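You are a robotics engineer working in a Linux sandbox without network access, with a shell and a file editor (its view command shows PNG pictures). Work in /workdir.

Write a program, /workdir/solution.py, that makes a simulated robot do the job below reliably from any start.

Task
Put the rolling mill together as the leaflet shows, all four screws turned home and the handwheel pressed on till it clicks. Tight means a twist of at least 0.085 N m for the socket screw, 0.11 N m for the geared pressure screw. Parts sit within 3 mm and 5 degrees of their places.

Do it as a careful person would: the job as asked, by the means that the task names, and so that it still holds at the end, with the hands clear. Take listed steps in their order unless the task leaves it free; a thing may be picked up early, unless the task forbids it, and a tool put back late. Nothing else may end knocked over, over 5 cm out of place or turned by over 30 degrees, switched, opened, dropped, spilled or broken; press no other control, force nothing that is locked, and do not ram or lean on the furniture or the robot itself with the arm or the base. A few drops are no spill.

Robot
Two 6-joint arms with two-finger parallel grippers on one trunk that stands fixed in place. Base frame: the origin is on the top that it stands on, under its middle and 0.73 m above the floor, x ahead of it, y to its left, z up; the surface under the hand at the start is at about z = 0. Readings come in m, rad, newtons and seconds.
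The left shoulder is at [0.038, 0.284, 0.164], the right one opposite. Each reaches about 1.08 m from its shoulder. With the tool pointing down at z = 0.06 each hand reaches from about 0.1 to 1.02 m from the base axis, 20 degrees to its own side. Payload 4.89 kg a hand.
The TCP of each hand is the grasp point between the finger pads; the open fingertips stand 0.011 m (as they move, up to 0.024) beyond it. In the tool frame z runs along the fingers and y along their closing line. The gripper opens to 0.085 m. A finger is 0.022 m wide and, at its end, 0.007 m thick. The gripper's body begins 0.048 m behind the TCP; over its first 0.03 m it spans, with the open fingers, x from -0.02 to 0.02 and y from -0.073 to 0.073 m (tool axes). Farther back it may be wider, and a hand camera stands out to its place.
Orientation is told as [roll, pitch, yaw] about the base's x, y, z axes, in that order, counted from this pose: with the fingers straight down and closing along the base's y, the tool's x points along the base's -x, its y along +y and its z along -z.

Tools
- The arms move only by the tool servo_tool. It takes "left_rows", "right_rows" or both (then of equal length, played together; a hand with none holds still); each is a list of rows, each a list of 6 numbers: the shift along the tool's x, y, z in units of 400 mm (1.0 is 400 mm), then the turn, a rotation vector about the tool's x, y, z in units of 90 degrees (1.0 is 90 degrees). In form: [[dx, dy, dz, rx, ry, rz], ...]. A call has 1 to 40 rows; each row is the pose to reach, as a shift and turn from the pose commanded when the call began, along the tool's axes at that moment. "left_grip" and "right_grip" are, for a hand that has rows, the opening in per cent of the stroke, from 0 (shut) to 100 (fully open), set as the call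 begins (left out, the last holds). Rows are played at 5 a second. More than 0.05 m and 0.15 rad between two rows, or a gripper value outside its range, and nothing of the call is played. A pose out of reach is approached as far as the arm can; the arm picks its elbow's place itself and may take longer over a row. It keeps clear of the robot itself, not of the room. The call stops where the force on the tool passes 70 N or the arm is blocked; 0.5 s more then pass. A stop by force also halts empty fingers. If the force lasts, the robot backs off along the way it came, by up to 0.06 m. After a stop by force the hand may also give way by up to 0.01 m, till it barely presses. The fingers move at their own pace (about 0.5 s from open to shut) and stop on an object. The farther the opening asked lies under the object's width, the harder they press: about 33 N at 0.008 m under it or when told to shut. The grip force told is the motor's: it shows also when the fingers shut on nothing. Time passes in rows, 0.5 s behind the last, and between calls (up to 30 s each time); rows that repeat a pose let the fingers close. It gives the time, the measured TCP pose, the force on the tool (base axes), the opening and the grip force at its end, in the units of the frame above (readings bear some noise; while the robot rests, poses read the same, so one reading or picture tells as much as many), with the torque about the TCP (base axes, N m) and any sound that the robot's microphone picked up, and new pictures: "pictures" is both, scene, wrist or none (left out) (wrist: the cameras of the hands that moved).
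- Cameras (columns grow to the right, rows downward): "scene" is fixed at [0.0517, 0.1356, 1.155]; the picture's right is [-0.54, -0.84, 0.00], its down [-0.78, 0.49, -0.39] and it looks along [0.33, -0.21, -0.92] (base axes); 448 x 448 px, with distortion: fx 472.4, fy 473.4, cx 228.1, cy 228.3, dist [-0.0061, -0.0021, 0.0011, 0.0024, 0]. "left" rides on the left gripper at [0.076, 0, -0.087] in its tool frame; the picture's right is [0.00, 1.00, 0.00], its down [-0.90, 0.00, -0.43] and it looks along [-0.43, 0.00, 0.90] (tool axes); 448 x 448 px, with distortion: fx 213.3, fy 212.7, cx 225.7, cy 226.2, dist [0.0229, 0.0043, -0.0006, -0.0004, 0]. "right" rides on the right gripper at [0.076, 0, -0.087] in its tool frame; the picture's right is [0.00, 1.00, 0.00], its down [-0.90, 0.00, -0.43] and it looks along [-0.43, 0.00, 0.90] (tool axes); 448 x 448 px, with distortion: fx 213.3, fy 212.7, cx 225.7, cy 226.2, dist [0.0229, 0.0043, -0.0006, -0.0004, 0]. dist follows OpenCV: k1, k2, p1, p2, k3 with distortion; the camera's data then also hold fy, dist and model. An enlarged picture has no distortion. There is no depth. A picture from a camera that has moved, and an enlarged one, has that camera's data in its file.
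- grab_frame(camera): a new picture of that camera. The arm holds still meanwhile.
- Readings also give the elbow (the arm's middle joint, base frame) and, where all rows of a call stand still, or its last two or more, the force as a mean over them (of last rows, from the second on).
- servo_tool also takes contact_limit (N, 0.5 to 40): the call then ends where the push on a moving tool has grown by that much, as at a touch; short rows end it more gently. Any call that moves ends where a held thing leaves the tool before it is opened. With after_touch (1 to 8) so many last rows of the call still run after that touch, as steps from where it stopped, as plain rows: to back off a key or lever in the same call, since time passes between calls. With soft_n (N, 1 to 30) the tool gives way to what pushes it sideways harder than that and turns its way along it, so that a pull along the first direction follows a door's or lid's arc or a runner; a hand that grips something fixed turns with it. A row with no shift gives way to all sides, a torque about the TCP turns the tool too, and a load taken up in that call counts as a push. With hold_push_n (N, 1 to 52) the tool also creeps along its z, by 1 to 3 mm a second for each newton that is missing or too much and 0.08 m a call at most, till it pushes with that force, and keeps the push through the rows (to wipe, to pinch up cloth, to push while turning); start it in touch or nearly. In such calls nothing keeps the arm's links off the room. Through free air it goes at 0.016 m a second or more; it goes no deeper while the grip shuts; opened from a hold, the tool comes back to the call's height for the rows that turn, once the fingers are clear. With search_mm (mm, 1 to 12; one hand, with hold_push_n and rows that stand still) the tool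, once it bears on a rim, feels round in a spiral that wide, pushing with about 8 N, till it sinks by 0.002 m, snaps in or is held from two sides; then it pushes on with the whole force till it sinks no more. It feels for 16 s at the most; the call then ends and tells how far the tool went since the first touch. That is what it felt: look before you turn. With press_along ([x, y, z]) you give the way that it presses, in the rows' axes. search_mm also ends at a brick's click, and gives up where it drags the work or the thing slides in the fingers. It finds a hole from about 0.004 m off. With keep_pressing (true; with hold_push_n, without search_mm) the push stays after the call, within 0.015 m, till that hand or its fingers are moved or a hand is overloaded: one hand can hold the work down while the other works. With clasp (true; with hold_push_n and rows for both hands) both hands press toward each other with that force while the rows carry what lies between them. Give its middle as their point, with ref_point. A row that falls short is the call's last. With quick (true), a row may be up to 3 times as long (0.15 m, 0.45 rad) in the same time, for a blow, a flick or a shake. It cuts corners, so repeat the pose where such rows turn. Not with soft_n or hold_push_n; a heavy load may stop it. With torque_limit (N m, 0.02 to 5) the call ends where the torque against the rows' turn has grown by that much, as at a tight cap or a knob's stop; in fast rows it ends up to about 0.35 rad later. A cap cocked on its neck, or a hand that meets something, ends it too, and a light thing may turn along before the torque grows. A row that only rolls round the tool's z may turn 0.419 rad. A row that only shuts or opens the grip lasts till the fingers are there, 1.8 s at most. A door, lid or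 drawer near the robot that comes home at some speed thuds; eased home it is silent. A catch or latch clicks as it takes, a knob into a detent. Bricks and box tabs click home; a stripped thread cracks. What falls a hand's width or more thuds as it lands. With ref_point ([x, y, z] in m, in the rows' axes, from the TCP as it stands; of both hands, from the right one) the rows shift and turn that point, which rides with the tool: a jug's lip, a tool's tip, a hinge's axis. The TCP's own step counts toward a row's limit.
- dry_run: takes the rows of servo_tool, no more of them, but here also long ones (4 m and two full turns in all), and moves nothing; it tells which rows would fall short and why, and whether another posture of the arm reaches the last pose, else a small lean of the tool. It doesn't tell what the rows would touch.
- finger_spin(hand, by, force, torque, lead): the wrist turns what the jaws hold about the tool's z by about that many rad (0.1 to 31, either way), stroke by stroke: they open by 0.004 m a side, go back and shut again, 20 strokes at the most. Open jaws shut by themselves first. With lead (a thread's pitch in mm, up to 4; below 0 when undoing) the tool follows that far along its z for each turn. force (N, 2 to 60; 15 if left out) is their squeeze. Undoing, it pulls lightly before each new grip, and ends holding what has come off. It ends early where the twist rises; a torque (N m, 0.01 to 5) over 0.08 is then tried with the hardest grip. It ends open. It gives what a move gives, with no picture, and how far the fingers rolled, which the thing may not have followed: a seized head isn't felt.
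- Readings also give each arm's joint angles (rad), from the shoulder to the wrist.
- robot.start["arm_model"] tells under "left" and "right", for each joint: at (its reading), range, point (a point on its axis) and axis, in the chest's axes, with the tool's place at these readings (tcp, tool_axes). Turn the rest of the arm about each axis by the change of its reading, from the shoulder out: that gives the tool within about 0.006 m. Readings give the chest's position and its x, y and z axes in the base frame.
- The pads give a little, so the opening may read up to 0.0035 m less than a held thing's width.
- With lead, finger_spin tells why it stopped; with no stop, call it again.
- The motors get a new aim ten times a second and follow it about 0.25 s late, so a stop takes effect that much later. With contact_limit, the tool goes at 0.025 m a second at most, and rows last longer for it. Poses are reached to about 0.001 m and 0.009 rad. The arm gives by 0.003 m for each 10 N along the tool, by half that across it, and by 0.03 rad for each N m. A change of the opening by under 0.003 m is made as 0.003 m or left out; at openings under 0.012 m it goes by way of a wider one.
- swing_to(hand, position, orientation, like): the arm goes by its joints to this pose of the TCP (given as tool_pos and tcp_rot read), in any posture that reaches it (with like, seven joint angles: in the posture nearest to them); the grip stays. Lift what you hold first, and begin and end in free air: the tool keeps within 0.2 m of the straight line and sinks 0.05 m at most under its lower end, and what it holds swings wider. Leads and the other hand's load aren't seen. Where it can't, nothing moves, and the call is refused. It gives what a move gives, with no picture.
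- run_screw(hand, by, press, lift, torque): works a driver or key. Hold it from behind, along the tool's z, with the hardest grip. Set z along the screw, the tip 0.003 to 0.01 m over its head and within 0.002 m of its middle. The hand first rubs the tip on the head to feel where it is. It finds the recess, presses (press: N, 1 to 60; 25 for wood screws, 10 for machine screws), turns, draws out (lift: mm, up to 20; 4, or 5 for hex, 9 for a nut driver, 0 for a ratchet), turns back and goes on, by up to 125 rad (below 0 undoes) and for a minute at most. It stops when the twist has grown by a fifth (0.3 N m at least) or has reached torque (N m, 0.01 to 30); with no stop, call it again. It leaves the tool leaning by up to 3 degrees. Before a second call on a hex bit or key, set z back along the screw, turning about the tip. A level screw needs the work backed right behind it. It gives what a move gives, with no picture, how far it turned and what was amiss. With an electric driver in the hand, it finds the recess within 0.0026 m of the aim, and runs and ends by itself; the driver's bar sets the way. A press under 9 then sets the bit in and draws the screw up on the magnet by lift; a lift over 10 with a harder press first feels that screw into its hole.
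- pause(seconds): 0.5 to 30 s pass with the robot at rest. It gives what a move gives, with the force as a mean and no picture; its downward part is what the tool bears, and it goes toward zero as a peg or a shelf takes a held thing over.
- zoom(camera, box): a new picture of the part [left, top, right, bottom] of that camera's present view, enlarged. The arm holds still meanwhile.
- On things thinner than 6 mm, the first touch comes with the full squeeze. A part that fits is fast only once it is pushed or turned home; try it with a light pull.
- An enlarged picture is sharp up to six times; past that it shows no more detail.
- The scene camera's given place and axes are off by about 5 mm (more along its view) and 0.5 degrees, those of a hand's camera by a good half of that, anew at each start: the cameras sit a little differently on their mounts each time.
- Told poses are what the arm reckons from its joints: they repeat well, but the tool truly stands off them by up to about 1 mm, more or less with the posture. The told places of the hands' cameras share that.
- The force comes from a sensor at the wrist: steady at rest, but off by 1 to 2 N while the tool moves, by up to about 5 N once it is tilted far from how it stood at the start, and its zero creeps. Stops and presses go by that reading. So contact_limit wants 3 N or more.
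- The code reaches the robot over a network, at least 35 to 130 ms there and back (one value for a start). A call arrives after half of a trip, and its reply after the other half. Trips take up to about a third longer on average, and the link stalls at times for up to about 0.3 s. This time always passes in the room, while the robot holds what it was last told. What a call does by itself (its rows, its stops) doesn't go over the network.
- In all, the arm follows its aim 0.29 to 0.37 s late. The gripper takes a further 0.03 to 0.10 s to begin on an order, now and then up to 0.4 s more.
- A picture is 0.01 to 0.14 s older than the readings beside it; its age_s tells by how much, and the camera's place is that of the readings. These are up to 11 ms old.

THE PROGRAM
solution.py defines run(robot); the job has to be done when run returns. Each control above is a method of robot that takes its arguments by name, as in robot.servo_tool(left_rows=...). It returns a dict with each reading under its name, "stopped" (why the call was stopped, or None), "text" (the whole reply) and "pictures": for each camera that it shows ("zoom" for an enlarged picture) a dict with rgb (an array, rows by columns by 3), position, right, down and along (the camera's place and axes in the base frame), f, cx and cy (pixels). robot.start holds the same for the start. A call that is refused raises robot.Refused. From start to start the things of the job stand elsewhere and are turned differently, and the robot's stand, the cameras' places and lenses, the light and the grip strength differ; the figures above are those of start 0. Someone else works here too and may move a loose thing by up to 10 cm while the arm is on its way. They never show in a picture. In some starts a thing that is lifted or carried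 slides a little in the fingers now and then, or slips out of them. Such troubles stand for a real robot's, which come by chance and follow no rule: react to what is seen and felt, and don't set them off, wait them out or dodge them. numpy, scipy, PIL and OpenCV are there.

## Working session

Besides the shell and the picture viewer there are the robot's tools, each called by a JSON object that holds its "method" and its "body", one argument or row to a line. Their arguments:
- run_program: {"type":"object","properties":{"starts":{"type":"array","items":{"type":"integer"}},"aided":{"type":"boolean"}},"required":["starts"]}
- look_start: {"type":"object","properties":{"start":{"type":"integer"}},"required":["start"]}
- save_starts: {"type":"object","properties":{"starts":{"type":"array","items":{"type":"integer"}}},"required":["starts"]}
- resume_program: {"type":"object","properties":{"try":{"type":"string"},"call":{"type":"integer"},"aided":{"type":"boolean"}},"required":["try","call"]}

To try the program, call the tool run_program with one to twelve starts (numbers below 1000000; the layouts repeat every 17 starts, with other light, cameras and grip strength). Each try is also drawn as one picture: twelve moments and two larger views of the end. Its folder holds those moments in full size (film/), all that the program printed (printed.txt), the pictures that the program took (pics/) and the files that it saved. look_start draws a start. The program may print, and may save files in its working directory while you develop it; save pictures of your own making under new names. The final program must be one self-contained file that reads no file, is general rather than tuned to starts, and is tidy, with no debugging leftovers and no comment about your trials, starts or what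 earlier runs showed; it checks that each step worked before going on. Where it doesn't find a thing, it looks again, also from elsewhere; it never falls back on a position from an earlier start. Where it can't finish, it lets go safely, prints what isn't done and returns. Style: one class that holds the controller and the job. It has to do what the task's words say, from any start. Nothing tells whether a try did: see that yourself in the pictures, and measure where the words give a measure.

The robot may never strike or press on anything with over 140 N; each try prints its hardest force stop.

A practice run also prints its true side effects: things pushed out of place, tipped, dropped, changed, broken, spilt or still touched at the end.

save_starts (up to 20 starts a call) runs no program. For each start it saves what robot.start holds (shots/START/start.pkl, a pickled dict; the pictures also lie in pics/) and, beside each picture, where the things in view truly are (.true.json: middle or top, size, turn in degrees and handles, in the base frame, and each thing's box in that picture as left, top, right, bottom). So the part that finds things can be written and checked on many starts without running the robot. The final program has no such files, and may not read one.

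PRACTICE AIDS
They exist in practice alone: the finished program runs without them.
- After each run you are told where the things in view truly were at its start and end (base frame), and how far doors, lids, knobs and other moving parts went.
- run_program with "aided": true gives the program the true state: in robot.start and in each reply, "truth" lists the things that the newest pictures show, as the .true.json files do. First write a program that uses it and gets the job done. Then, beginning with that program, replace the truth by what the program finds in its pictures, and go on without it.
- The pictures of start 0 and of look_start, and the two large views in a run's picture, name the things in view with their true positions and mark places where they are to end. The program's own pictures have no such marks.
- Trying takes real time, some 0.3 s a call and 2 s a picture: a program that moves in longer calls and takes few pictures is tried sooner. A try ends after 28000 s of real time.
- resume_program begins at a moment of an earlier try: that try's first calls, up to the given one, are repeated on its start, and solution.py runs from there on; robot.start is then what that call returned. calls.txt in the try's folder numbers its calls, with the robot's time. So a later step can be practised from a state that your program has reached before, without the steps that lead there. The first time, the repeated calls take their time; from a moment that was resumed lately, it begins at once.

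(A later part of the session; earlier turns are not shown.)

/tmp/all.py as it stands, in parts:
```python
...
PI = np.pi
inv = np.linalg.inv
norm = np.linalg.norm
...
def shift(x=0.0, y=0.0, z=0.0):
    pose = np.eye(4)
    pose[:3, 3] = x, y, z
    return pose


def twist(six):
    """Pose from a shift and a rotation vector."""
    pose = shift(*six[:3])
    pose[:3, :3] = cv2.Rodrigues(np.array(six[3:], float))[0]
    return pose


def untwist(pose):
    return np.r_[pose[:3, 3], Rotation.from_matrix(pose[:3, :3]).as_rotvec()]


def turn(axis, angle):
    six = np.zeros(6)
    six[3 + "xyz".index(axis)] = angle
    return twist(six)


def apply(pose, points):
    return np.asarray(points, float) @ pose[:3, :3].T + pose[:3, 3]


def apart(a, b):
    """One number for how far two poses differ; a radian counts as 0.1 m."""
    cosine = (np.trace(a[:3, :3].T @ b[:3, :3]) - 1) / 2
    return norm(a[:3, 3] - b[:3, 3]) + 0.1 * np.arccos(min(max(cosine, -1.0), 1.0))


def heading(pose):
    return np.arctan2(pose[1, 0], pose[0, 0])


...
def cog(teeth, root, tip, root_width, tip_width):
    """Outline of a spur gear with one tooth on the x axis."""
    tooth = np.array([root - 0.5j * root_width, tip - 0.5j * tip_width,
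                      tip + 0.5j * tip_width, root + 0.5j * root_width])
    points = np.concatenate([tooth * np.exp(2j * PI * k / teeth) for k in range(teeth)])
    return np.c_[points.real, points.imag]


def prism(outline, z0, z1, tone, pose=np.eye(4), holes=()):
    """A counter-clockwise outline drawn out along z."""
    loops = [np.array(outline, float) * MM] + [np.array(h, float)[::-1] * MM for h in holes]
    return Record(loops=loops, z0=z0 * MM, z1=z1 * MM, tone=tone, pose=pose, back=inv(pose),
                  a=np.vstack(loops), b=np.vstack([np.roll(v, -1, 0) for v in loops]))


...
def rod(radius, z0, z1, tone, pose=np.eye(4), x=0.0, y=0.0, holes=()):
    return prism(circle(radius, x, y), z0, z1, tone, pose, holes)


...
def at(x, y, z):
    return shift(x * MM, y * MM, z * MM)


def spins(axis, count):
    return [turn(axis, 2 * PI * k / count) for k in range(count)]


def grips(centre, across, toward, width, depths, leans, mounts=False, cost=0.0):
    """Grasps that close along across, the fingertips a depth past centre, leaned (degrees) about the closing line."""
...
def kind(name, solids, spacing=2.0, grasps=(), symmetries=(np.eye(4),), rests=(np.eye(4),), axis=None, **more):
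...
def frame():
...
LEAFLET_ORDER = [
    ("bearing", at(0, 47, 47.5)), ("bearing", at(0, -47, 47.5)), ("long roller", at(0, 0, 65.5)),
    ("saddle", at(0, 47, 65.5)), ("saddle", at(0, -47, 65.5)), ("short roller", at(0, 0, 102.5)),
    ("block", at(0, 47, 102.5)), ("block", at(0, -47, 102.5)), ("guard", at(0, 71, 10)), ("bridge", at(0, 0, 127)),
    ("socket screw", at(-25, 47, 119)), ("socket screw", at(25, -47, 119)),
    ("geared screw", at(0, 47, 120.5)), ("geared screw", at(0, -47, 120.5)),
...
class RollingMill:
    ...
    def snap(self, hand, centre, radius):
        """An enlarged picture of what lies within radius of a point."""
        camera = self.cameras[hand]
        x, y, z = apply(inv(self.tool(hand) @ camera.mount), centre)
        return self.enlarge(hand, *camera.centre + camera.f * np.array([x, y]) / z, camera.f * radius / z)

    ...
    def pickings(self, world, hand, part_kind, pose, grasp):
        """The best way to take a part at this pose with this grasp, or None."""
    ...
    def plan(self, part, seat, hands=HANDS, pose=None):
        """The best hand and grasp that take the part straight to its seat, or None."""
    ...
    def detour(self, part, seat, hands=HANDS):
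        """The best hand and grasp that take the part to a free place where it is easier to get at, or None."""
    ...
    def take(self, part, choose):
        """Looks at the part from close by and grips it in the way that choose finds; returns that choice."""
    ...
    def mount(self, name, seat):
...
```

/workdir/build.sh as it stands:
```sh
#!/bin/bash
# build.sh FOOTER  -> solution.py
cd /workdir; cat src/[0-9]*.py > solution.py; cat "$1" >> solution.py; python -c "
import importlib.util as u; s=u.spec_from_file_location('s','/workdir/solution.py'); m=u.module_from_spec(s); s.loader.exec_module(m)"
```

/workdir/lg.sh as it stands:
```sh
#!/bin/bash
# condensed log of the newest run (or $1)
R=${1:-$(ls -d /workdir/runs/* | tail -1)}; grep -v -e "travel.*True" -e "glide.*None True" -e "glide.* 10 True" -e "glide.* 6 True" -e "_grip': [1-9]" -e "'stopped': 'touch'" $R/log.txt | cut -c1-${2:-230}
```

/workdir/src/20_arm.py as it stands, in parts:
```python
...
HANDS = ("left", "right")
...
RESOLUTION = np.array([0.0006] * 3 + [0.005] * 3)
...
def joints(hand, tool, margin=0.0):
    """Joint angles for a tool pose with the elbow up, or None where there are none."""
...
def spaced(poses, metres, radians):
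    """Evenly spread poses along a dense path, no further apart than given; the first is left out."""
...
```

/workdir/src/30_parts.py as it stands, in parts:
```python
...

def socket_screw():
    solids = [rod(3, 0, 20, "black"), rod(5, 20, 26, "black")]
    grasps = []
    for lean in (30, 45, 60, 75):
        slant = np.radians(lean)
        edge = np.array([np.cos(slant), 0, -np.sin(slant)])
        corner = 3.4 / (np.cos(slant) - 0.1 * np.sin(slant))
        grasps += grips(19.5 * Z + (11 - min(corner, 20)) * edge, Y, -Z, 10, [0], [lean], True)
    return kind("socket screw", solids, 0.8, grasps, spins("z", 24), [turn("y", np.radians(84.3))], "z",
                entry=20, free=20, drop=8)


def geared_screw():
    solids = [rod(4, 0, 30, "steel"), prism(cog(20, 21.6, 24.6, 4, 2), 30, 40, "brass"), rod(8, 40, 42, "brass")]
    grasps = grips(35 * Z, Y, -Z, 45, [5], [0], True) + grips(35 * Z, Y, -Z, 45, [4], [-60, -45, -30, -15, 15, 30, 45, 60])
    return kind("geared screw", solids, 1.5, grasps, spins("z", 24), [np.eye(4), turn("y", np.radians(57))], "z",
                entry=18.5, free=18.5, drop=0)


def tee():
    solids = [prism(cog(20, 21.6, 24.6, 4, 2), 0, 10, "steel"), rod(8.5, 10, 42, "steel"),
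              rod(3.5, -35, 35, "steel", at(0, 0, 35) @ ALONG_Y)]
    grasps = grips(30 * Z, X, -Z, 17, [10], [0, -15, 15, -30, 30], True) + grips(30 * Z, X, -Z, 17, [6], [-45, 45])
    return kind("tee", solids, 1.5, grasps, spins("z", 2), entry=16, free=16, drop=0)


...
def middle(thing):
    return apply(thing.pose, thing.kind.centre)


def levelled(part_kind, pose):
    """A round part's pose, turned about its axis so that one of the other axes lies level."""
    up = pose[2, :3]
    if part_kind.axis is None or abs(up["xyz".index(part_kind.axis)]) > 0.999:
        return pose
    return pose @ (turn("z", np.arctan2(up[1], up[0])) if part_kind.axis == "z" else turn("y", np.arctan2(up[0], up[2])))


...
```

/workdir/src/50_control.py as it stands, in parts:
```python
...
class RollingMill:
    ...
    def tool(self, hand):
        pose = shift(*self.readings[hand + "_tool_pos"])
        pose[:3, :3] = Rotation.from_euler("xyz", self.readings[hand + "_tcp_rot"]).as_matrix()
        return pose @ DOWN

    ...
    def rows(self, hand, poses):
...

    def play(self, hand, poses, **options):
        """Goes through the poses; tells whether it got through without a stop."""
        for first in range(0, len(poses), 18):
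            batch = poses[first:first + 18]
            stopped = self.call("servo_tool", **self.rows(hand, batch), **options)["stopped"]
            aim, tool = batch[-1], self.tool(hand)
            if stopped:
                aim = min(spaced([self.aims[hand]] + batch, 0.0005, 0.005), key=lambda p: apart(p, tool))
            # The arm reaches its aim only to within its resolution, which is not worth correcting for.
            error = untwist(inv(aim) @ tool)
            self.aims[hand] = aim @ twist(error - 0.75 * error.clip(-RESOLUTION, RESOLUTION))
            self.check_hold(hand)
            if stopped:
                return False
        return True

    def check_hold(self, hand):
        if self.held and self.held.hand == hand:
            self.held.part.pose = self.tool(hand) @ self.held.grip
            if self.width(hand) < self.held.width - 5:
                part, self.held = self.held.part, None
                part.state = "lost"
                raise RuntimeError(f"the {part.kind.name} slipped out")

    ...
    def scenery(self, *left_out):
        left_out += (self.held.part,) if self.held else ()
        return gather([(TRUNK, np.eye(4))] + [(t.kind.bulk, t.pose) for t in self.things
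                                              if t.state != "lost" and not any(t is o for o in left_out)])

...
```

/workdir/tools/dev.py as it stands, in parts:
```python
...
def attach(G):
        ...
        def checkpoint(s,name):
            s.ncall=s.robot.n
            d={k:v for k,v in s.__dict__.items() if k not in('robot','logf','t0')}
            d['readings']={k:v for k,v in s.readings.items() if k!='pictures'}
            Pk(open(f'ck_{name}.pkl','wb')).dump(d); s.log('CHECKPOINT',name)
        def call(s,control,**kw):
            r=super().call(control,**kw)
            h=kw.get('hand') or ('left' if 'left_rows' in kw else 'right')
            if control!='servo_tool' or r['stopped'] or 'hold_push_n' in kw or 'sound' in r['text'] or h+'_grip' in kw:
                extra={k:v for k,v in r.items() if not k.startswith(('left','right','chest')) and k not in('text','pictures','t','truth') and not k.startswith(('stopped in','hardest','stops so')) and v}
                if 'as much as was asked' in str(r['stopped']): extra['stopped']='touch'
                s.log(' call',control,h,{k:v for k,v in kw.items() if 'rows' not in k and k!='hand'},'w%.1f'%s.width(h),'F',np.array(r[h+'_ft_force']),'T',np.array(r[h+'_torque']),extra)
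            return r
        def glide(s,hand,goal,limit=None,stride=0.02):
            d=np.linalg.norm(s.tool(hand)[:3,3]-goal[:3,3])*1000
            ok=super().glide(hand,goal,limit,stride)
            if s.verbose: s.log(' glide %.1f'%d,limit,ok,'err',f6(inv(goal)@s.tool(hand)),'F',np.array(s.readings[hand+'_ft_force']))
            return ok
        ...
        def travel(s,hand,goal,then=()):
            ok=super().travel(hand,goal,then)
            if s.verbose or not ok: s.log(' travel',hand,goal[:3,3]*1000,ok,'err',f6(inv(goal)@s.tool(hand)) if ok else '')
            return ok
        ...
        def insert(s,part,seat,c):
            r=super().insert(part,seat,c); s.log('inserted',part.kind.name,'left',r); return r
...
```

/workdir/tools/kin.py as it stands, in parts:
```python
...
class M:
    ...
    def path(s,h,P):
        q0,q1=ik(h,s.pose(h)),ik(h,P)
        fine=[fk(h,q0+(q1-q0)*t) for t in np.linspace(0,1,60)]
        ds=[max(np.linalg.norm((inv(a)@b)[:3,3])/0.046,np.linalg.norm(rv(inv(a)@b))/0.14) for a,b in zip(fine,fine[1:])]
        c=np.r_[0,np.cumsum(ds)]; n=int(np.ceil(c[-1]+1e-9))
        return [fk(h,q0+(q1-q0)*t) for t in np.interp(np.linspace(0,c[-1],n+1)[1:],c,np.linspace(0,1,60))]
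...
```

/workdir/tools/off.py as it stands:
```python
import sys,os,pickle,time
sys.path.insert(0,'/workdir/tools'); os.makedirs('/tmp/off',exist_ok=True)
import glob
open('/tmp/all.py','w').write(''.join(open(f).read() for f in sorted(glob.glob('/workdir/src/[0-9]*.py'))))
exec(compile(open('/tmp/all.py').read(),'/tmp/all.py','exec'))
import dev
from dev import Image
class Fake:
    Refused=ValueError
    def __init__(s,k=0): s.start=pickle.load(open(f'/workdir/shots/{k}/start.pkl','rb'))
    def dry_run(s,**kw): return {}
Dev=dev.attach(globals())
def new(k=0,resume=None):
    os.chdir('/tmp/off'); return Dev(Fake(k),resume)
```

View /workdir/start0/pics/000_scene.png

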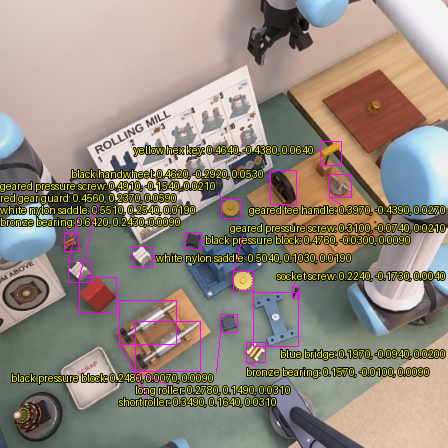

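```bash
cd /workdir && cat runs/014_start0/log.txt | cut -c1-330 | tail -30; tail -45 runs/014_start0/solution.py; cat runs/015_start0/log.txt | head -20 | cut -c1-200
```

```text
[351 t599 r34]  call finger_spin right {'by': 10, 'force': 15, 'torque': 0.15, 'lead': 1.0} w14.8 F [ 0.5 -0.3 -0.1] T [-0.02  0.04  0.01] {'stopped': 'the twist at the wrist rose to the torque asked for', 'hardest press of base, trunk or arm so far': '46 N', 'stops so far': 1, 'fingers rolled': 2.793, 'strokes': 4}
[351 t599 r34] ['t: 598.6', 'hardest press of base, trunk or arm so far: 46 N', 'stops so far: 1', 'fingers rolled: 2.793', 'strokes: 4', 'stopped: the twist at the wrist rose to the torque asked for']
[351 t599 r34] q6 -0.241
[352 t600 r37]  glide 20.0 10 True err [ 0.14  0.02 -0.4  -0.   -0.    0.  ] F [0.3 0.6 0.1]
[354 t602 r39]  travel right [352.16 -32.82 233.58] True err [-0.03  0.52 -0.12 -0.02 -0.29 -0.3 ]
[355 t602 r41]  match socket screw 1 score 0.51 at [352.37 -32.81 130.58] moved [ 0.15 -0.15 -4.8   0.15  1.12  0.  ]
[355 t602 r41] HEIGHT -0.7967902709201807
[356 t606 r44]  glide 62.9 6 True err [-0.2   0.42  0.28  0.1  -0.18  0.1 ] F [0.6 0.6 1.3]
[357 t607 r45]  glide 7.7 4 True err [-0.11  0.31 -0.42  0.1  -0.18  0.1 ] F [ 1.  -0.1  0.6]
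[358 t608 r46]  call pause right {'seconds': 0.5} w14.8 F [1.2 0.3 0.2] T [-0.1   0.16  0.03] {'hardest press of base, trunk or arm so far': '46 N', 'stops so far': 1}
[359 t609 r47]  call servo_tool right {'right_grip': 0.0} w8.8 F [-0.3 -2.2  1.3] T [-0.23 -0.06 -0.02] {'hardest press of base, trunk or arm so far': '46 N', 'stops so far': 1}
[360 t610 r49] yaw 3.103 T [-10.   3.   1.] F [ 2.7 -2.3  2.2]
[361 t612 r51] yaw 3.076 T [-17.   9.  -1.] F [ 3.1 -1.6  2.9]
[362 t613 r54] yaw 3.050 T [-20.  -7.   4.] F [ 1.3 -1.5  4. ]
[363 t614 r56] yaw 3.016 T [-2.  2.  8.] F [ 2.5 -2.5  2.6]
[364 t616 r60] yaw 2.987 T [-22.  -3.  10.] F [ 2.4 -1.8  3.6]
[365 t617 r62] yaw 2.963 T [-17.   1.  11.] F [ 2.3 -1.8  2.9]
[366 t618 r66] yaw 2.861 T [-2. 14. 13.] F [ 1.5 -0.8  3.6]
[367 t619 r68] yaw 2.762 T [-6.  4. 12.] F [ 0.6 -0.2  3.5]
[368 t621 r71] yaw 2.660 T [-6. 22. 10.] F [ 1.3 -1.2  5.3]
[369 t622 r74] yaw 2.557 T [-12.  11.  12.] F [-0.3 -1.   6.4]
[370 t623 r76] yaw 2.461 T [-20.   6.   7.] F [0.1 0.  3.8]
[371 t624 r78] yaw 2.357 T [-14.  -8.   3.] F [-0.2  0.2  4. ]
[372 t626 r80]  call servo_tool right {'right_grip': 21.176470588235293} w18.8 F [0.7 0.7 1.2] T [-0.15  0.11  0.02] {'hardest press of base, trunk or arm so far': '46 N', 'stops so far': 1}
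[373 t627 r83]  call pause right {'seconds': 0.5} w18.8 F [0.7 0.7 0.7] T [-0.15  0.11  0.02] {'hardest press of base, trunk or arm so far': '46 N', 'stops so far': 1}
[374 t628 r85]  glide 20.0 10 True err [-0.07 -0.07  1.3   0.    0.   -0.  ] F [ 0.7  0.1 -0.7]
[376 t630 r87]  travel right [352.16 -32.82 233.58] True err [-0.43  0.53  0.78 -0.02  0.05  0.15]
[377 t630 r88]  match socket screw 1 score 0.52 at [352.47 -32.52 131.56] moved [ 0.26  0.14 -3.83 -0.51  0.62 -0.  ]
[377 t630 r88] HEIGHT 0.17541517943857332
[377 t630 r88] CHECKPOINT a
        part.state = "mounted"
        self.set_frame(self.frame.pose)
        self.glide(hand, self.tool(hand) @ shift(z=-0.03), 10)
        self.glide(hand, self.tool(hand) @ shift(z=-0.06))


def run(robot):
    import sys, traceback
    sys.path.insert(0, '/workdir/tools')
    import dev
    m = dev.attach(globals())(robot, '/workdir/runs/013_start0/ck_a.pkl')
    h = 'right'
    try:
        part = [t for t in m.things if t.kind.name == 'socket screw' and t.state == 'mounted'][0]
        seat = LEAFLET_ORDER[10][1]
        def tool_at(height, yaw=0.0):
            return m.frame.pose @ seat @ at(0, 0, height + 21.2 + fingertip(10)) @ turn('z', yaw) @ DOWN
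        def height():
            m.travel(h, tool_at(70))
            part.pose = m.frame.pose @ seat @ at(0, 0, 4)
            pic = m.snap(h, middle(part), 0.025)
            pose, score = m.match(part, [pic], [0.0005, 0.0005, 0.004, 0.03, 0.03, 0], (24, 12, 6, 3), starts=[at(0, 0, k) for k in (-4, 0, 4)])
            up = (inv(m.frame.pose @ seat) @ pose)[2, 3] / MM
            m.log('HEIGHT', up); return up
        up = 0.3
        m.glide(h, tool_at(up + 8), 6); m.glide(h, tool_at(up), 4, 0.002)
        r = m.call('finger_spin', hand=h, by=10, force=15, torque=0.15, lead=1.0)
        m.aims[h] = m.tool(h)
        m.log([l for l in r['text'].split('\n') if not l.startswith(('left_', 'right_', 'chest'))])
        m.log('q6', m.readings[h + '_joint angles'][-1])
        m.glide(h, shift(z=0.02) @ m.tool(h), 10)
        up = height()
        m.glide(h, tool_at(up + 8), 6); m.glide(h, tool_at(up), 4, 0.002)
        m.call('pause', seconds=0.5)
        m.fingers(h, 0)
        for k in range(12):
            m.play(h, [m.aims[h] @ turn('z', 0.03 if k < 6 else 0.1)] * 3)
            m.log('yaw %.3f' % heading(m.tool(h)), 'T', np.array(m.readings[h + '_torque']) * 100, 'F', np.array(m.readings[h + '_ft_force']))
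        m.fingers(h, 18)
        m.call('pause', seconds=0.5)
        m.glide(h, shift(z=0.02) @ m.tool(h), 10)
        up = height()
        m.checkpoint('a')
    except Exception:
        traceback.print_exc(file=m.logf); print('failed')
[349 t571 r1]  call servo_tool right {'right_grip': 18.823529411764707} w15.6 F [-0.1  0.5  0.1] T [-0.12 -0.02  0.02] {}
[350 t575 r4]  glide 62.9 6 True err [ 0.18 -0.1   0.58 -0.17 -0.13 -0.14] F [1.  0.  0.5]
[351 t578 r7]  call servo_tool right {'contact_limit': 3} w15.6 F [0.6 0.3 1.3] T [-0.13  0.08  0.04] {'stopped': 'touch'}
[351 t578 r7]  glide 10.4 3 False err [ 0.29 -0.31 -3.72 -0.05 -0.08 -0.03] F [0.6 0.3 1.3]
[351 t578 r7] touch at 0.7221563907358064
[352 t579 r8]  glide 1.4 None True err [-0.31  0.39  0.5  -0.17 -0.19 -0.03] F [0.9 0.2 0.7]
[353 t580 r10]  call pause right {'seconds': 1} w15.6 F [ 1.1 -0.4  0.7] T [0.01 0.13 0.04] {}
[354 t581 r11]  call servo_tool right {'right_grip': 0.0} w9.6 F [ 3.3 -0.1  0.5] T [-0.09 -0.01  0.05] {}
[354 t581 r11] grip force 33.1 z 1.0996455631071267
[356 t583 r15] yaw -113 T [-8. -7.  4.] F [4.8 2.3 0.5] w 8.8 [(159.0, 0.133)]
[358 t584 r19] yaw -137 T [-3. -2.  4.] F [5.6 0.8 0.1] w 8.8 [(136.0, 0.132)]
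[360 t586 r23] yaw -159 T [-5.  9.  3.] F [5.8 1.1 1.2] w 8.8 [(113.0, 0.132)]
[362 t588 r27] yaw 178 T [-9.  2.  5.] F [ 4.1 -1.3 -0.1] w 8.8 [(89.0, 0.132)]
[364 t589 r30] yaw 155 T [-31.   1.   1.] F [ 3.2 -0.9  3.4] w 8.8 [(66.0, 0.132)]
[366 t591 r34] yaw 146 T [-20.  -2.   4.] F [ 6.3 -2.4  0.4] w 8.8 [(57.0, 0.132)]
[368 t592 r38] yaw 138 T [-11.  -3.   5.] F [ 2.3 -1.3  2.7] w 8.8 [(49.0, 0.132)]
[370 t594 r41] yaw 129 T [-15.   1.   5.] F [ 2.1 -1.4  1.9] w 8.8 [(41.0, 0.132)]
[372 t595 r44] yaw 121 T [-11.  -4.   8.] F [ 2.  -1.8  3.1] w 8.8 [(34.0, 0.132)]
[374 t597 r48] yaw 112 T [-20.   9.  11.] F [ 3.2 -1.1  3.6] w 8.8 [(28.0, 0.132)]
[376 t598 r50] yaw 103 T [-24.  15.  10.] F [ 4.1 -0.8  3.3] w 9.6 [(27.0, 0.132)]
```

```bash
cd /workdir && cat > foot/a.py <<'EOF'


def run(robot):
    import sys, traceback
    sys.path.insert(0, '/workdir/tools')
    import dev
    m = dev.attach(globals())(robot, '/workdir/runs/014_start0/ck_a.pkl')
    h = 'right'
    m.barred = {hand: [] for hand in HANDS}
    try:
        seat = LEAFLET_ORDER[10][1]
        def truth():
            r = m.robot.grab_frame(camera=h)
            return [(t['name'][:6], t['yaw'], t['centre']) for t in r['truth'] if (t['name'] == 'socket screw' and t['centre'][2] > 0.1) or 'key' in t['name']]
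        m.log(truth())
        key = [t for t in m.things if t.kind.name == 'key'][0]
        key.kind.grasps = grips(112 * Z, X, -Z, 16, [12], [0], True)
        key.kind.symmetries = spins('z', 2)
        def choose(hands):
            picks = [m.pickings(m.scenery(key), h, key.kind, key.pose, g) for g in key.kind.grasps]
            return min(filter(None, picks), key=lambda p: p.cost)
        c = m.take(key, choose)
        m.log(truth())
        m.glide(h, shift(z=0.04) @ m.aims[h])
        m.checkpoint('key')
        grip = m.held.grip
        def tool_at(up):
            return m.frame.pose @ seat @ at(0, 0, 26 + up - 8) @ turn('z', PI / 2) @ inv(grip)
        if joints(h, tool_at(10), 0.5) is None or tool_at(10)[0, 0] > 0:
            grip = grip @ turn('z', PI)
        m.log(m.travel(h, tool_at(25)))
        pic = m.snap(h, apply(m.frame.pose @ seat, [0, 0, 0.04]), 0.03); dev.Image.fromarray(pic.rgb).save('v/hover.jpg')
        m.glide(h, tool_at(6), 5)
        m.checkpoint('over')
        for tq in (0.06, 0.085, 0.11, 0.14, 0.2, 0.3, 0.5, 0.8):
            r = m.call('run_screw', hand=h, by=3.0, press=10, lift=5, torque=tq)
            m.aims[h] = m.tool(h)
            m.log('TQ', tq, f6(inv(tool_at(0)) @ m.tool(h)), truth())
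            m.glide(h, shift(z=0.012) @ m.tool(h))
            m.glide(h, tool_at(6), 5)
    except Exception:
        traceback.print_exc(file=m.logf); print('failed')
EOF
./build.sh foot/a.py
```

```text
(no output)
```

{"method": "resume_program", "body": {
  "try": "014_start0",
  "call": 377,
  "aided": true
}}

```text
start 0: the program ran to its end; ended at 1050 s after 52 calls; force stops 0; side effects: mill key is still touched; picture: runs/016_start0/film.png
truly, at the start (base frame, m): bronze bearing middle [0.157, -0.01, 0.009], turned -71.0 degrees; bronze bearing middle [0.642, 0.243, 0.009], turned 86.0 degrees; white nylon saddle middle [0.504, 0.103, 0.019], turned -78.0 degrees; white nylon saddle middle [0.551, 0.254, 0.019], turned 110.0 degrees; black pressure block middle [0.248, 0.007, 0.009], turned 166.0 degrees; black pressure block middle [0.476, -0.03, 0.009], turned -135.0 degrees; long roller middle [0.278, 0.149, 0.031], turned -177.0 degrees; short roller middle [0.349, 0.164, 0.031], turned -177.0 degrees; red gear guard middle [0.456, 0.237, 0.059], turned 13.0 degrees; blue bridge middle [0.197, -0.094, 0.02], turned 166.0 degrees; geared tee handle middle [0.397, -0.439, 0.027], turned -169.0 degrees; socket screw middle [0.224, -0.173, 0.004], turned -175.0 degrees; geared pressure screw middle [0.31, -0.074, 0.021], turned -76.0 degrees; geared pressure screw middle [0.491, -0.154, 0.021], turned 51.0 degrees; black handwheel middle [0.462, -0.292, 0.053], turned 1.0 degrees; yellow hex key middle [0.464, -0.438, 0.064], turned -89.0 degrees
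truly, at the end (base frame, m): bronze bearing middle [0.378, -0.127, 0.057], turned -90.0 degrees; bronze bearing middle [0.378, -0.032, 0.057], turned 90.0 degrees; white nylon saddle middle [0.378, -0.127, 0.085], turned -90.0 degrees; white nylon saddle middle [0.378, -0.033, 0.085], turned 90.0 degrees; black pressure block middle [0.378, -0.033, 0.112], turned 90.0 degrees; black pressure block middle [0.378, -0.127, 0.112], turned -90.0 degrees; long roller middle [0.378, -0.084, 0.066], turned -180.0 degrees; short roller middle [0.378, -0.075, 0.103], turned -180.0 degrees; red gear guard middle [0.378, -0.009, 0.071], turned -90.0 degrees; blue bridge middle [0.378, -0.08, 0.147], turned -90.0 degrees; geared tee handle middle [0.397, -0.439, 0.027], turned -169.0 degrees; socket screw middle [0.389, -0.324, 0.01], turned -174.0 degrees; socket screw middle [0.353, -0.033, 0.132], turned -1.0 degrees; geared pressure screw middle [0.31, -0.074, 0.021], turned -76.0 degrees; geared pressure screw middle [0.491, -0.154, 0.021], turned 51.0 degrees; black handwheel middle [0.462, -0.292, 0.053], turned 1.0 degrees
```

```bash
cd /workdir && ./lg.sh "" 420
```

```text
[378 t630 r1] [('socket', 22.0, [0.353, -0.033, 0.132])]
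[385 t636 r10]  match key 2 score 0.41 at [ 463.34 -435.6    57.1 ] moved [-0.66  2.4  -2.9   1.47  1.55 -0.33]
[385 t636 r10]  match key 1 score 0.45 at [ 464.91 -436.07   59.28] moved [ 1.57 -0.47  0.    0.    0.   -0.1 ]
[385 t636 r10] grip key right cost 0.03 open 36 tool z [-0.  0. -1.] at [ 464.91 -436.07  123.14]
[389 t643 r19]  call servo_tool right {'right_grip': 0.0} w16.0 F [-1.5  0.5  1.8] T [-0.08  0.12  0.03] {}
[391 t644 r23] [('yellow', -89.0, [0.465, -0.438, 0.103])]
[392 t646 r25] CHECKPOINT key
[395 t651 r34] True
[397 t653 r37]  glide 19.3 5 True err [ 0.32 -0.03 -0.7  -0.13 -0.29  0.21] F [0.3 0.  0.3]
[397 t653 r37] CHECKPOINT over
[398 t682 r86]  call run_screw right {'by': 3.0, 'press': 10, 'lift': 5, 'torque': 0.06} w16.0 F [0.9 0.2 1.5] T [-0.01  0.15  0.01] {'stopped': 'the twist has grown', 'turned': 0.314}
[399 t682 r88] TQ 0.06 [-2.66  0.48  3.42  0.28  1.39 15.68] [('socket', 15.0, [0.353, -0.033, 0.132])]
[401 t684 r92]  glide 3.6 5 True err [-0.08 -0.72  0.2  -0.02 -0.17 -0.13] F [0.1 0.5 0. ]
[402 t702 r125]  call run_screw right {'by': 3.0, 'press': 10, 'lift': 5, 'torque': 0.085} w16.0 F [ 0.6 -1.   1.4] T [0.1  0.12 0.01] {'stopped': 'the twist has grown', 'turned': 0.559}
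[403 t702 r126] TQ 0.085 [-2.37 -0.72  3.52  0.01  1.64 23.36] [('socket', 9.0, [0.353, -0.033, 0.132])]
[405 t705 r130]  glide 3.8 5 True err [-0.58 -0.52  0.21 -0.19  0.11 -0.13] F [1.3 0.3 0.1]
[406 t763 r228]  call run_screw right {'by': 3.0, 'press': 10, 'lift': 5, 'torque': 0.11} w16.0 F [0.4 0.6 1.3] T [-0.1   0.04  0.03] {'stopped': 'the twist has grown'}
[407 t763 r230] TQ 0.11 [ -2.26   1.08   3.12   0.46   1.62 -29.64] [('socket', 5.0, [0.353, -0.033, 0.132])]
[409 t766 r234]  glide 4.1 5 True err [ 0.02 -0.43  0.4  -0.02  0.05  0.15] F [ 1.2 -1.   0.3]
[410 t784 r263]  call run_screw right {'by': 3.0, 'press': 10, 'lift': 5, 'torque': 0.14} w16.0 F [-0.1  0.1  0.5] T [-0.05  0.03  0.02] {'stopped': 'the twist has grown', 'turned': 0.82}
[411 t784 r264] TQ 0.14 [-2.07 -1.23  3.71 -0.16  1.47 34.02] [('socket', 1.0, [0.353, -0.033, 0.132]), ('yellow', -34.0, [0.355, -0.034, 0.197])]
[413 t787 r268]  glide 3.2 5 True err [-0.28 -0.12 -0.29  0.1   0.05  0.15] F [0.8 0.  0.9]
[414 t849 r367]  call run_screw right {'by': 3.0, 'press': 10, 'lift': 5, 'torque': 0.2} w16.0 F [0.9 0.1 0.9] T [-0.12  0.1   0.01] {'stopped': 'the bit has found no recess'}
[415 t849 r368] TQ 0.2 [ -0.46  -0.04   3.71   0.37   1.22 -32.22] [('socket', -4.0, [0.353, -0.033, 0.132])]
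[417 t852 r372]  glide 2.9 5 True err [ 0.22 -0.73  0.   -0.42 -0.06  0.38] F [ 0.4 -0.2 -0.4]
[418 t917 r462]  call run_screw right {'by': 3.0, 'press': 10, 'lift': 5, 'torque': 0.3} w16.0 F [0.4 0.1 0.2] T [-0.08  0.04  0.01] {'stopped': 'the twist has grown'}
[419 t917 r464] TQ 0.3 [ -0.06  -0.54   3.7    0.18   1.26 -17.49] [('socket', -8.0, [0.353, -0.033, 0.132])]
[421 t920 r467]  glide 2.8 5 True err [-0.38  0.38 -0.39  0.21 -0.18 -0.02] F [ 0.5 -0.3  0.2]
[422 t982 r560]  call run_screw right {'by': 3.0, 'press': 10, 'lift': 5, 'torque': 0.5} w16.0 F [0.7 0.3 0.2] T [-0.11  0.06  0.03] {'stopped': 'the bit has found no recess'}
[423 t982 r562] TQ 0.5 [ -0.06  -0.44   3.9    0.5    1.61 -21.51] [('socket', -1.0, [0.353, -0.033, 0.132])]
[425 t985 r566]  glide 2.2 5 True err [-0.18  0.38 -0.49  0.1  -0.06  0.1 ] F [ 0.   0.6 -1.2]
[426 t1048 r655]  call run_screw right {'by': 3.0, 'press': 10, 'lift': 5, 'torque': 0.8} w16.0 F [ 0.1 -0.1  1.2] T [-0.03 -0.02  0.02] {'stopped': 'the bit has found no recess'}
[427 t1048 r657] TQ 0.8 [ -6.58   0.01   0.24   0.23   1.72 -14.74] [('socket', -1.0, [0.353, -0.033, 0.132])]
[429 t1050 r659]  glide 8.4 5 True err [-0.58 -0.22  0.11 -0.02  0.11  0.1 ] F [ 0.2 -0.5  0.4]
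```

```bash
cd /workdir && cat > foot/a.py <<'EOF'


def run(robot):
    import sys, traceback
    sys.path.insert(0, '/workdir/tools')
    import dev
    m = dev.attach(globals())(robot, '/workdir/runs/016_start0/ck_over.pkl')
    h = 'right'
    m.aims[h] = m.tool(h)
    try:
        def truth():
            r = m.robot.grab_frame(camera=h)
            return [t['yaw'] for t in r['truth'] if (t['name'] == 'socket screw' and t['centre'][2] > 0.1)]
        def step(a):
            m.play(h, [m.aims[h] @ turn('z', a)] * 2)
            ts = []
            for k in range(3):
                r = m.robot.pause(seconds=0.5); ts.append(r[h + '_torque'][2])
            m.log('yaw %.1f' % np.degrees(heading(m.tool(h))), 'Tz', np.array(m.readings[h + '_torque'])[2], np.array(ts) * 100, 'F', np.array(m.readings[h + '_ft_force']), truth())
        m.call('servo_tool', right_rows=[[0] * 6] * 3, hold_push_n=6)
        m.aims[h] = m.tool(h)
        for k in range(9): step(-0.09)
        for k in range(34): step(0.045)
    except Exception:
        traceback.print_exc(file=m.logf); print('failed')
EOF
./build.sh foot/a.py
```

```text
(no output)
```

{"method": "resume_program", "body": {
  "try": "016_start0",
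  "call": 398,
  "aided": true
}}

```text
start 0: the program ran to its end; ended at 873 s after 216 calls; force stops 0; side effects: mill key is still touched; picture: runs/017_start0/film.png
truly, at the start (base frame, m): bronze bearing middle [0.157, -0.01, 0.009], turned -71.0 degrees; bronze bearing middle [0.642, 0.243, 0.009], turned 86.0 degrees; white nylon saddle middle [0.504, 0.103, 0.019], turned -78.0 degrees; white nylon saddle middle [0.551, 0.254, 0.019], turned 110.0 degrees; black pressure block middle [0.248, 0.007, 0.009], turned 166.0 degrees; black pressure block middle [0.476, -0.03, 0.009], turned -135.0 degrees; long roller middle [0.278, 0.149, 0.031], turned -177.0 degrees; short roller middle [0.349, 0.164, 0.031], turned -177.0 degrees; red gear guard middle [0.456, 0.237, 0.059], turned 13.0 degrees; blue bridge middle [0.197, -0.094, 0.02], turned 166.0 degrees; geared tee handle middle [0.397, -0.439, 0.027], turned -169.0 degrees; socket screw middle [0.224, -0.173, 0.004], turned -175.0 degrees; geared pressure screw middle [0.31, -0.074, 0.021], turned -76.0 degrees; geared pressure screw middle [0.491, -0.154, 0.021], turned 51.0 degrees; black handwheel middle [0.462, -0.292, 0.053], turned 1.0 degrees; yellow hex key middle [0.464, -0.438, 0.064], turned -89.0 degrees
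truly, at the end (base frame, m): white nylon saddle middle [0.378, -0.127, 0.085], turned -90.0 degrees; black pressure block middle [0.378, -0.033, 0.112], turned 90.0 degrees; black pressure block middle [0.378, -0.127, 0.112], turned -90.0 degrees; long roller middle [0.378, -0.084, 0.066], turned -180.0 degrees; short roller middle [0.378, -0.075, 0.103], turned -180.0 degrees; red gear guard middle [0.378, -0.009, 0.071], turned -90.0 degrees; blue bridge middle [0.378, -0.081, 0.147], turned -90.0 degrees; geared tee handle middle [0.397, -0.439, 0.027], turned -169.0 degrees; socket screw middle [0.389, -0.324, 0.01], turned -174.0 degrees; socket screw middle [0.353, -0.033, 0.132], turned -16.0 degrees; geared pressure screw middle [0.31, -0.074, 0.021], turned -76.0 degrees; black handwheel middle [0.462, -0.292, 0.053], turned 1.0 degrees; yellow hex key middle [0.354, -0.033, 0.197], turned -55.0 degrees; roller rest middle [0.313, 0.151, 0.016], turned -87.0 degrees; rolling mill leaflet middle [0.64, -0.118, 0.133], turned -89.0 degrees; pearl thumb nut middle [0.298, 0.48, 0.121], turned -90.0 degrees
```

```bash
cd /workdir && ./lg.sh "" 220 | cut -d']' -f2-
```

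```text
  call servo_tool right {'hold_push_n': 6} w16.0 F [ 0.3 -0.2  5.7] T [-0.07  0.19  0.02] {}
 yaw 169.0 Tz 0.01 [2. 2. 2.] F [-0.5  0.   5.2] [15.0]
 yaw 173.9 Tz -0.28 [-18. -13. -13.] F [-0.5  0.2  6. ] [16.0]
 yaw 179.1 Tz -0.22 [-9. -9. -9.] F [-1.6  0.3  5.5] [22.0]
 yaw -175.8 Tz -0.2 [-12. -10. -10.] F [-1.2  0.3  5.2] [27.0]
 yaw -170.5 Tz -0.14 [-7. -6. -5.] F [-1.2 -0.8  6.5] [33.0]
 yaw -165.4 Tz -0.12 [-4. -2. -3.] F [-2.3 -1.6  6.3] [38.0]
 yaw -160.3 Tz -0.05 [-1. -1.  0.] F [-0.6 -1.2  6.1] [44.0]
 yaw -154.9 Tz -0.05 [-3. -1. -1.] F [-1.  -1.7  6.3] [49.0]
 yaw -149.7 Tz 0.01 [1. 2. 1.] F [-0.3 -1.1  6.6] [54.0]
 yaw -151.8 Tz 0.04 [3. 4. 2.] F [-0.5 -0.7  6.1] [54.0]
 yaw -154.4 Tz 0.03 [2. 2. 2.] F [ 0.6 -0.8  6.2] [54.0]
 yaw -157.2 Tz 0.03 [2. 1. 2.] F [0.2 0.6 5.1] [54.0]
 yaw -159.7 Tz 0.04 [1. 2. 2.] F [ 0.  -0.5  6. ] [54.0]
 yaw -162.2 Tz 0.06 [4. 4. 4.] F [ 0.  -0.7  6.3] [54.0]
 yaw -164.7 Tz 0.06 [7. 5. 6.] F [-0.7 -1.5  6.5] [52.0]
 yaw -167.2 Tz 0.06 [4. 5. 4.] F [-1.  -0.9  6. ] [49.0]
 yaw -169.7 Tz 0.07 [7. 5. 5.] F [-0.9 -0.6  5.5] [47.0]
 yaw -172.3 Tz 0.1 [8. 7. 8.] F [-0.5 -0.7  5.4] [44.0]
 yaw -174.9 Tz 0.12 [10. 10.  8.] F [-0.2 -0.8  5. ] [42.0]
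 yaw -177.4 Tz 0.14 [12. 11. 10.] F [-0.9  0.   6. ] [40.0]
 yaw 180.0 Tz 0.18 [12. 11. 10.] F [-0.8 -1.   4.9] [37.0]
 yaw 177.4 Tz 0.18 [14. 13. 12.] F [-0.6 -0.9  5.4] [34.0]
 yaw 174.9 Tz 0.21 [15. 13. 13.] F [-1.4 -0.4  5.5] [32.0]
 yaw 172.5 Tz 0.24 [19. 16. 17.] F [-0.8 -0.5  5.7] [30.0]
 yaw 169.7 Tz 0.26 [22. 21. 21.] F [-1.5 -1.1  5.1] [27.0]
 yaw 167.2 Tz 0.28 [20. 20. 19.] F [-1.2 -0.7  5.6] [25.0]
 yaw 164.7 Tz 0.36 [26. 26. 26.] F [-1.3 -0.4  5.1] [22.0]
 yaw 162.3 Tz 0.33 [27. 24. 22.] F [-1.  -0.3  4.7] [20.0]
 yaw 159.7 Tz 0.35 [30. 28. 27.] F [-1.  -0.7  6.4] [18.0]
 yaw 157.3 Tz 0.38 [31. 28. 25.] F [-2.3 -0.3  6.6] [15.0]
 yaw 154.4 Tz 0.45 [34. 34. 31.] F [-1.   0.   5.6] [13.0]
 yaw 152.0 Tz 0.43 [36. 33. 32.] F [-2.3 -0.3  5.8] [10.0]
 yaw 149.4 Tz 0.44 [33. 33. 29.] F [-1.7  0.7  6.1] [8.0]
 yaw 147.0 Tz 0.54 [46. 39. 36.] F [-2.2  0.1  5.6] [5.0]
 yaw 144.5 Tz 0.52 [43. 39. 40.] F [-2.1  0.4  5.3] [3.0]
 yaw 141.9 Tz 0.54 [40. 41. 39.] F [-1.7  0.5  7.1] [1.0]
 yaw 139.3 Tz 0.59 [51. 45. 45.] F [-2.2  0.3  6.3] [-2.0]
 yaw 137.2 Tz 0.58 [54. 50. 48.] F [-3.1  1.4  5.9] [-4.0]
 yaw 134.5 Tz 0.7 [58. 55. 54.] F [-4.6  0.2  6.5] [-6.0]
 yaw 131.8 Tz 0.62 [49. 46. 45.] F [-2.6  1.1  5.3] [-9.0]
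 yaw 129.2 Tz 0.73 [62. 54. 51.] F [-2.9  1.3  5.9] [-11.0]
 yaw 126.8 Tz 0.78 [62. 59. 59.] F [-2.7  1.1  5. ] [-14.0]
 yaw 124.0 Tz 0.72 [69. 68. 49.] F [-2.7 -0.2  5.5] [-16.0]
```

```bash
cd /workdir
python - <<'EOF'
import re
s=open('/workdir/src/50_control.py').read()
old=s[s.index("    def play(self"):s.index("    def check_hold")]
new='''    def play(self, hand, poses, **options):
        """Goes through the poses; tells whether it got through without a stop."""
        for first in range(0, len(poses), 18):
            batch = poses[first:first + 18]
            stopped = self.call("servo_tool", **self.rows(hand, batch), **options)["stopped"]
            aim, tool = batch[-1], self.tool(hand)
            if stopped:
                aim = min(spaced([self.aims[hand]] + batch, 0.0005, 0.005), key=lambda p: apart(p, tool))
            # The arm reaches its aim only to within its resolution, which is not worth correcting for.
            error = untwist(inv(aim) @ tool)
            self.aims[hand] = aim @ twist(error - 0.75 * error.clip(-RESOLUTION, RESOLUTION))
            self.check_hold(hand)
            if stopped or ("hold_push_n" not in options and (norm(error[:3]) > 0.005 or norm(error[3:]) > 0.02)):
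                return False
        return True

'''
s=s.replace(old,new)
open('/workdir/src/50_control.py','w').write(s)
EOF
cat > foot/a.py <<'EOF'


def run(robot):
    import sys, traceback
    sys.path.insert(0, '/workdir/tools')
    import dev
    m = dev.attach(globals())(robot, '/workdir/runs/014_start0/ck_a.pkl')
    h = 'right'
    try:
        m.mount(*LEAFLET_ORDER[11])
        m.checkpoint('s2')
    except Exception:
        traceback.print_exc(file=m.logf); print('failed')
EOF
./build.sh foot/a.py
```

```text
(no output)
```

{"method": "resume_program", "body": {
  "try": "014_start0",
  "call": 377,
  "aided": true
}}

```text
start 0: the program ran to its end; ended at 630 s after 0 calls; force stops 0; side effects: none; picture: runs/018_start0/film.png
truly, at the start (base frame, m): bronze bearing middle [0.157, -0.01, 0.009], turned -71.0 degrees; bronze bearing middle [0.642, 0.243, 0.009], turned 86.0 degrees; white nylon saddle middle [0.504, 0.103, 0.019], turned -78.0 degrees; white nylon saddle middle [0.551, 0.254, 0.019], turned 110.0 degrees; black pressure block middle [0.248, 0.007, 0.009], turned 166.0 degrees; black pressure block middle [0.476, -0.03, 0.009], turned -135.0 degrees; long roller middle [0.278, 0.149, 0.031], turned -177.0 degrees; short roller middle [0.349, 0.164, 0.031], turned -177.0 degrees; red gear guard middle [0.456, 0.237, 0.059], turned 13.0 degrees; blue bridge middle [0.197, -0.094, 0.02], turned 166.0 degrees; geared tee handle middle [0.397, -0.439, 0.027], turned -169.0 degrees; socket screw middle [0.224, -0.173, 0.004], turned -175.0 degrees; geared pressure screw middle [0.31, -0.074, 0.021], turned -76.0 degrees; geared pressure screw middle [0.491, -0.154, 0.021], turned 51.0 degrees; black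 handwheel middle [0.462, -0.292, 0.053], turned 1.0 degrees; yellow hex key middle [0.464, -0.438, 0.064], turned -89.0 degrees
truly, at the end (base frame, m): bronze bearing middle [0.378, -0.127, 0.057], turned -90.0 degrees; bronze bearing middle [0.378, -0.032, 0.057], turned 90.0 degrees; white nylon saddle middle [0.378, -0.127, 0.085], turned -90.0 degrees; white nylon saddle middle [0.378, -0.033, 0.085], turned 90.0 degrees; black pressure block middle [0.378, -0.033, 0.112], turned 90.0 degrees; black pressure block middle [0.378, -0.127, 0.112], turned -90.0 degrees; long roller middle [0.378, -0.084, 0.066], turned -180.0 degrees; short roller middle [0.378, -0.075, 0.103], turned -180.0 degrees; red gear guard middle [0.378, -0.009, 0.071], turned -90.0 degrees; blue bridge middle [0.378, -0.08, 0.147], turned -90.0 degrees; geared tee handle middle [0.397, -0.439, 0.027], turned -169.0 degrees; socket screw middle [0.389, -0.324, 0.01], turned -174.0 degrees; socket screw middle [0.353, -0.033, 0.132], turned 22.0 degrees; geared pressure screw middle [0.31, -0.074, 0.021], turned -76.0 degrees; geared pressure screw middle [0.491, -0.154, 0.021], turned 51.0 degrees; black handwheel middle [0.462, -0.292, 0.053], turned 1.0 degrees
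failed
```

```bash
cd /workdir && ./lg.sh "" 260; ls runs/018_start0/v
```

```text
Traceback (most recent call last):
  File "solution.py", line 1124, in run
    m.mount(*LEAFLET_ORDER[11])
    ~~~~~~~^^^^^^^^^^^^^^^^^^^^
  File "solution.py", line 1101, in mount
    raise RuntimeError(f"no grasp for the {name}")
RuntimeError: no grasp for the socket screw
```

```bash
cd /workdir && python - <<'EOF'
import json,glob,numpy as np
d=json.load(open(glob.glob('shots/0/pics/*scene*.true.json')[0]))
print(type(d), (d if isinstance(d,list) else list(d.items()))[:2] if 0 else '')
L=d if isinstance(d,list) else d.get('things',d)
for t in L:
    if t['name'] in('socket screw','geared tee handle'): print(t)
for k in range(17):
    S={}
    for f in glob.glob(f'shots/{k}/pics/*.true.json'):
        d=json.load(open(f)); L=d if isinstance(d,list) else d.get('things',d)
        for t in L: S[(t['name'],tuple(t['centre']))]=t
    print(k,len(S),[(t['centre'],t.get('tilt'),t['yaw']) for (n,c),t in S.items() if n=='socket screw'],[(t['centre'],t['yaw']) for (n,c),t in S.items() if 'wheel' in n])
EOF
```

```text
<class 'dict'> 
{'name': 'geared tee handle', 'centre': [0.397, -0.439, 0.027], 'size': [0.07, 0.045, 0.042], 'yaw': -169.0, 'tilt': 0, 'foot_top_z': [0.006, 0.048], 'box': [329, 174, 351, 197]}
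{'name': 'socket screw', 'centre': [0.224, -0.173, 0.004], 'size': [0.01, 0.01, 0.026], 'yaw': -175.0, 'tilt': 83, 'foot_top_z': [-0.004, 0.011], 'box': [292, 287, 299, 298]}
0 16 [([0.224, -0.173, 0.004], 83, -175.0)] [([0.462, -0.292, 0.053], 1.0)]
1 16 [([0.458, -0.609, 0.008], 90, 44.0), ([0.198, -0.85, 0.004], 83, -103.0)] [([0.481, -0.68, 0.053], 0.0)]
2 16 [([0.36, -0.286, 0.01], 83, -45.0), ([0.189, -0.112, 0.004], 83, 171.0)] [([0.435, -0.27, 0.053], -4.0)]
3 16 [([0.126, -0.23, 0.004], 83, -119.0)] [([0.481, -0.28, 0.053], 0.0)]
4 16 [([0.514, -0.408, 0.01], 83, -73.0), ([0.486, -0.402, 0.007], 65, 67.0)] [([0.481, -0.48, 0.053], 0.0)]
5 16 [([0.194, -0.212, 0.004], 83, 158.0), ([0.438, -0.686, 0.004], 83, 7.0)] [([0.481, -0.48, 0.053], 0.0)]
6 16 [([0.187, -0.394, 0.004], 83, 153.0), ([0.282, -0.634, 0.01], 83, -112.0)] [([0.481, -0.58, 0.053], 0.0)]
7 16 [([0.473, -0.317, 0.01], 83, -38.0)] [([0.481, -0.28, 0.053], 0.0)]
8 16 [([0.249, -0.397, 0.01], 83, -159.0), ([0.457, -0.33, 0.01], 83, 78.0)] [([0.478, -0.276, 0.053], -1.0)]
9 16 [([0.433, -0.443, 0.01], 83, -169.0), ([0.427, -0.319, 0.01], 83, 54.0)] [([0.481, -0.28, 0.053], 0.0)]
10 16 [([0.208, -0.688, 0.004], 83, 176.0), ([0.402, -0.764, 0.009], 113, -109.0)] [([0.481, -0.58, 0.053], 0.0)]
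11 16 [([0.293, -0.048, 0.004], 83, 158.0), ([0.446, -0.229, 0.004], 83, 15.0)] [([0.481, -0.33, 0.053], 0.0)]
12 16 [([0.283, -0.273, 0.01], 83, 143.0), ([0.481, -0.188, 0.004], 83, -45.0)] [([0.481, -0.28, 0.053], 0.0)]
13 16 [([0.388, -0.179, 0.004], 83, 159.0), ([0.467, -0.374, 0.01], 83, 65.0)] [([0.481, -0.28, 0.053], 0.0)]
14 16 [([0.496, -0.327, 0.01], 83, -118.0), ([0.191, -0.262, 0.004], 83, -137.0)] [([0.481, -0.28, 0.053], 0.0)]
15 16 [([0.314, -0.213, 0.01], 83, 83.0), ([0.283, -0.06, 0.004], 83, -121.0)] [([0.481, -0.28, 0.053], 0.0)]
16 16 [([0.45, -0.33, 0.01], 83, 163.0), ([0.517, -0.199, 0.007], 102, 121.0)] [([0.481, -0.28, 0.053], 0.0)]
```

```bash
cd /workdir && python - <<'EOF'
s=open('src/30_parts.py').read()
old=s[s.index("def socket_screw"):s.index("def tee")]
new='''def socket_screw():
    solids = [rod(3, 0, 20, "black"), rod(5, 20, 26, "black")]
    grasps = []
    for lean in (30, 45, 60, 75):
        slant = np.radians(lean)
        edge = np.array([np.cos(slant), 0, -np.sin(slant)])
        corner = 3.4 / (np.cos(slant) - 0.1 * np.sin(slant))
        grasps += grips(19.5 * Z + (11 - min(corner, 20)) * edge, Y, -Z, 10, [0], [lean], True)
    for along in (23, 16, 30):
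        grasps += grips(along * Z, Y, -X, 10, [3, 1.5], [-6, 10, -22], cost=abs(along - 23) / 14)
    for aside, slant in itertools.product((0, -4, 4, -8, 8), (-0.1, 0.1, -0.3)):
        x, _, z = turn("y", slant)[:3, :3].T
        grasps += grips(13 * Z + aside * Y, z, -x, 26, [2.5], [0], cost=1 + abs(aside) / 8)
    return kind("socket screw", solids, 0.8, grasps, spins("z", 24), [turn("y", np.radians(-84.3))], "z",
                entry=20, free=20, drop=8, thread=Record(pitch=1.0, width=10, tips=21.4, twist=0.15))


def geared_screw():
    solids = [rod(4, 0, 30, "steel"), prism(cog(20, 21.6, 24.6, 4, 2), 30, 40, "brass"), rod(8, 40, 42, "brass")]
    grasps = grips(35 * Z, Y, -Z, 45, [5], [0], True) + grips(35 * Z, Y, -Z, 45, [4], [-60, -45, -30, -15, 15, 30, 45, 60])
    return kind("geared screw", solids, 1.5, grasps, spins("z", 24), [np.eye(4), turn("y", np.radians(57))], "z",
                entry=18.5, free=18.5, drop=0, thread=Record(pitch=1.25, width=45, tips=33.5, twist=0.22))


'''
s=s.replace(old,new)
open('src/30_parts.py','w').write(s)
EOF
cat > /tmp/t.py <<'EOF'
exec(open('/workdir/tools/off.py').read())
m=new(0,'/workdir/runs/014_start0/ck_a.pkl')
m.barred={h:[] for h in HANDS}
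p=[t for t in m.things if t.kind.name=='socket screw' and t.state=='loose'][0]
print(p.pose, middle(p)); print(levelled(p.kind,p.pose))
t=time.time(); print(m.plan(p,LEAFLET_ORDER[11][1]), time.time()-t)
t=time.time(); c=m.detour(p,LEAFLET_ORDER[11][1]); print(time.time()-t)
print(c.cost,c.hand,c.opening,c.grasp.width,c.tool,c.put.tool)
EOF
python /tmp/t.py
```

```text
[[ 0.04 -0.94  0.35  0.38]
 [ 0.09  0.35  0.93 -0.34]
 [-0.99  0.    0.1   0.01]
 [ 0.    0.    0.    1.  ]] [ 0.39 -0.32  0.01]
[[-0.04  0.94  0.35  0.38]
 [-0.09 -0.35  0.93 -0.34]
 [ 0.99  0.    0.1   0.01]
 [ 0.    0.    0.    1.  ]]
None 0.7903292179107666
4.539423704147339Traceback (most recent call last):
  File "/tmp/t.py", line 8, in <module>
    print(c.cost,c.hand,c.opening,c.grasp.width,c.tool,c.put.tool)
          ^^^^^^
AttributeError: 'NoneType' object has no attribute 'cost'
```

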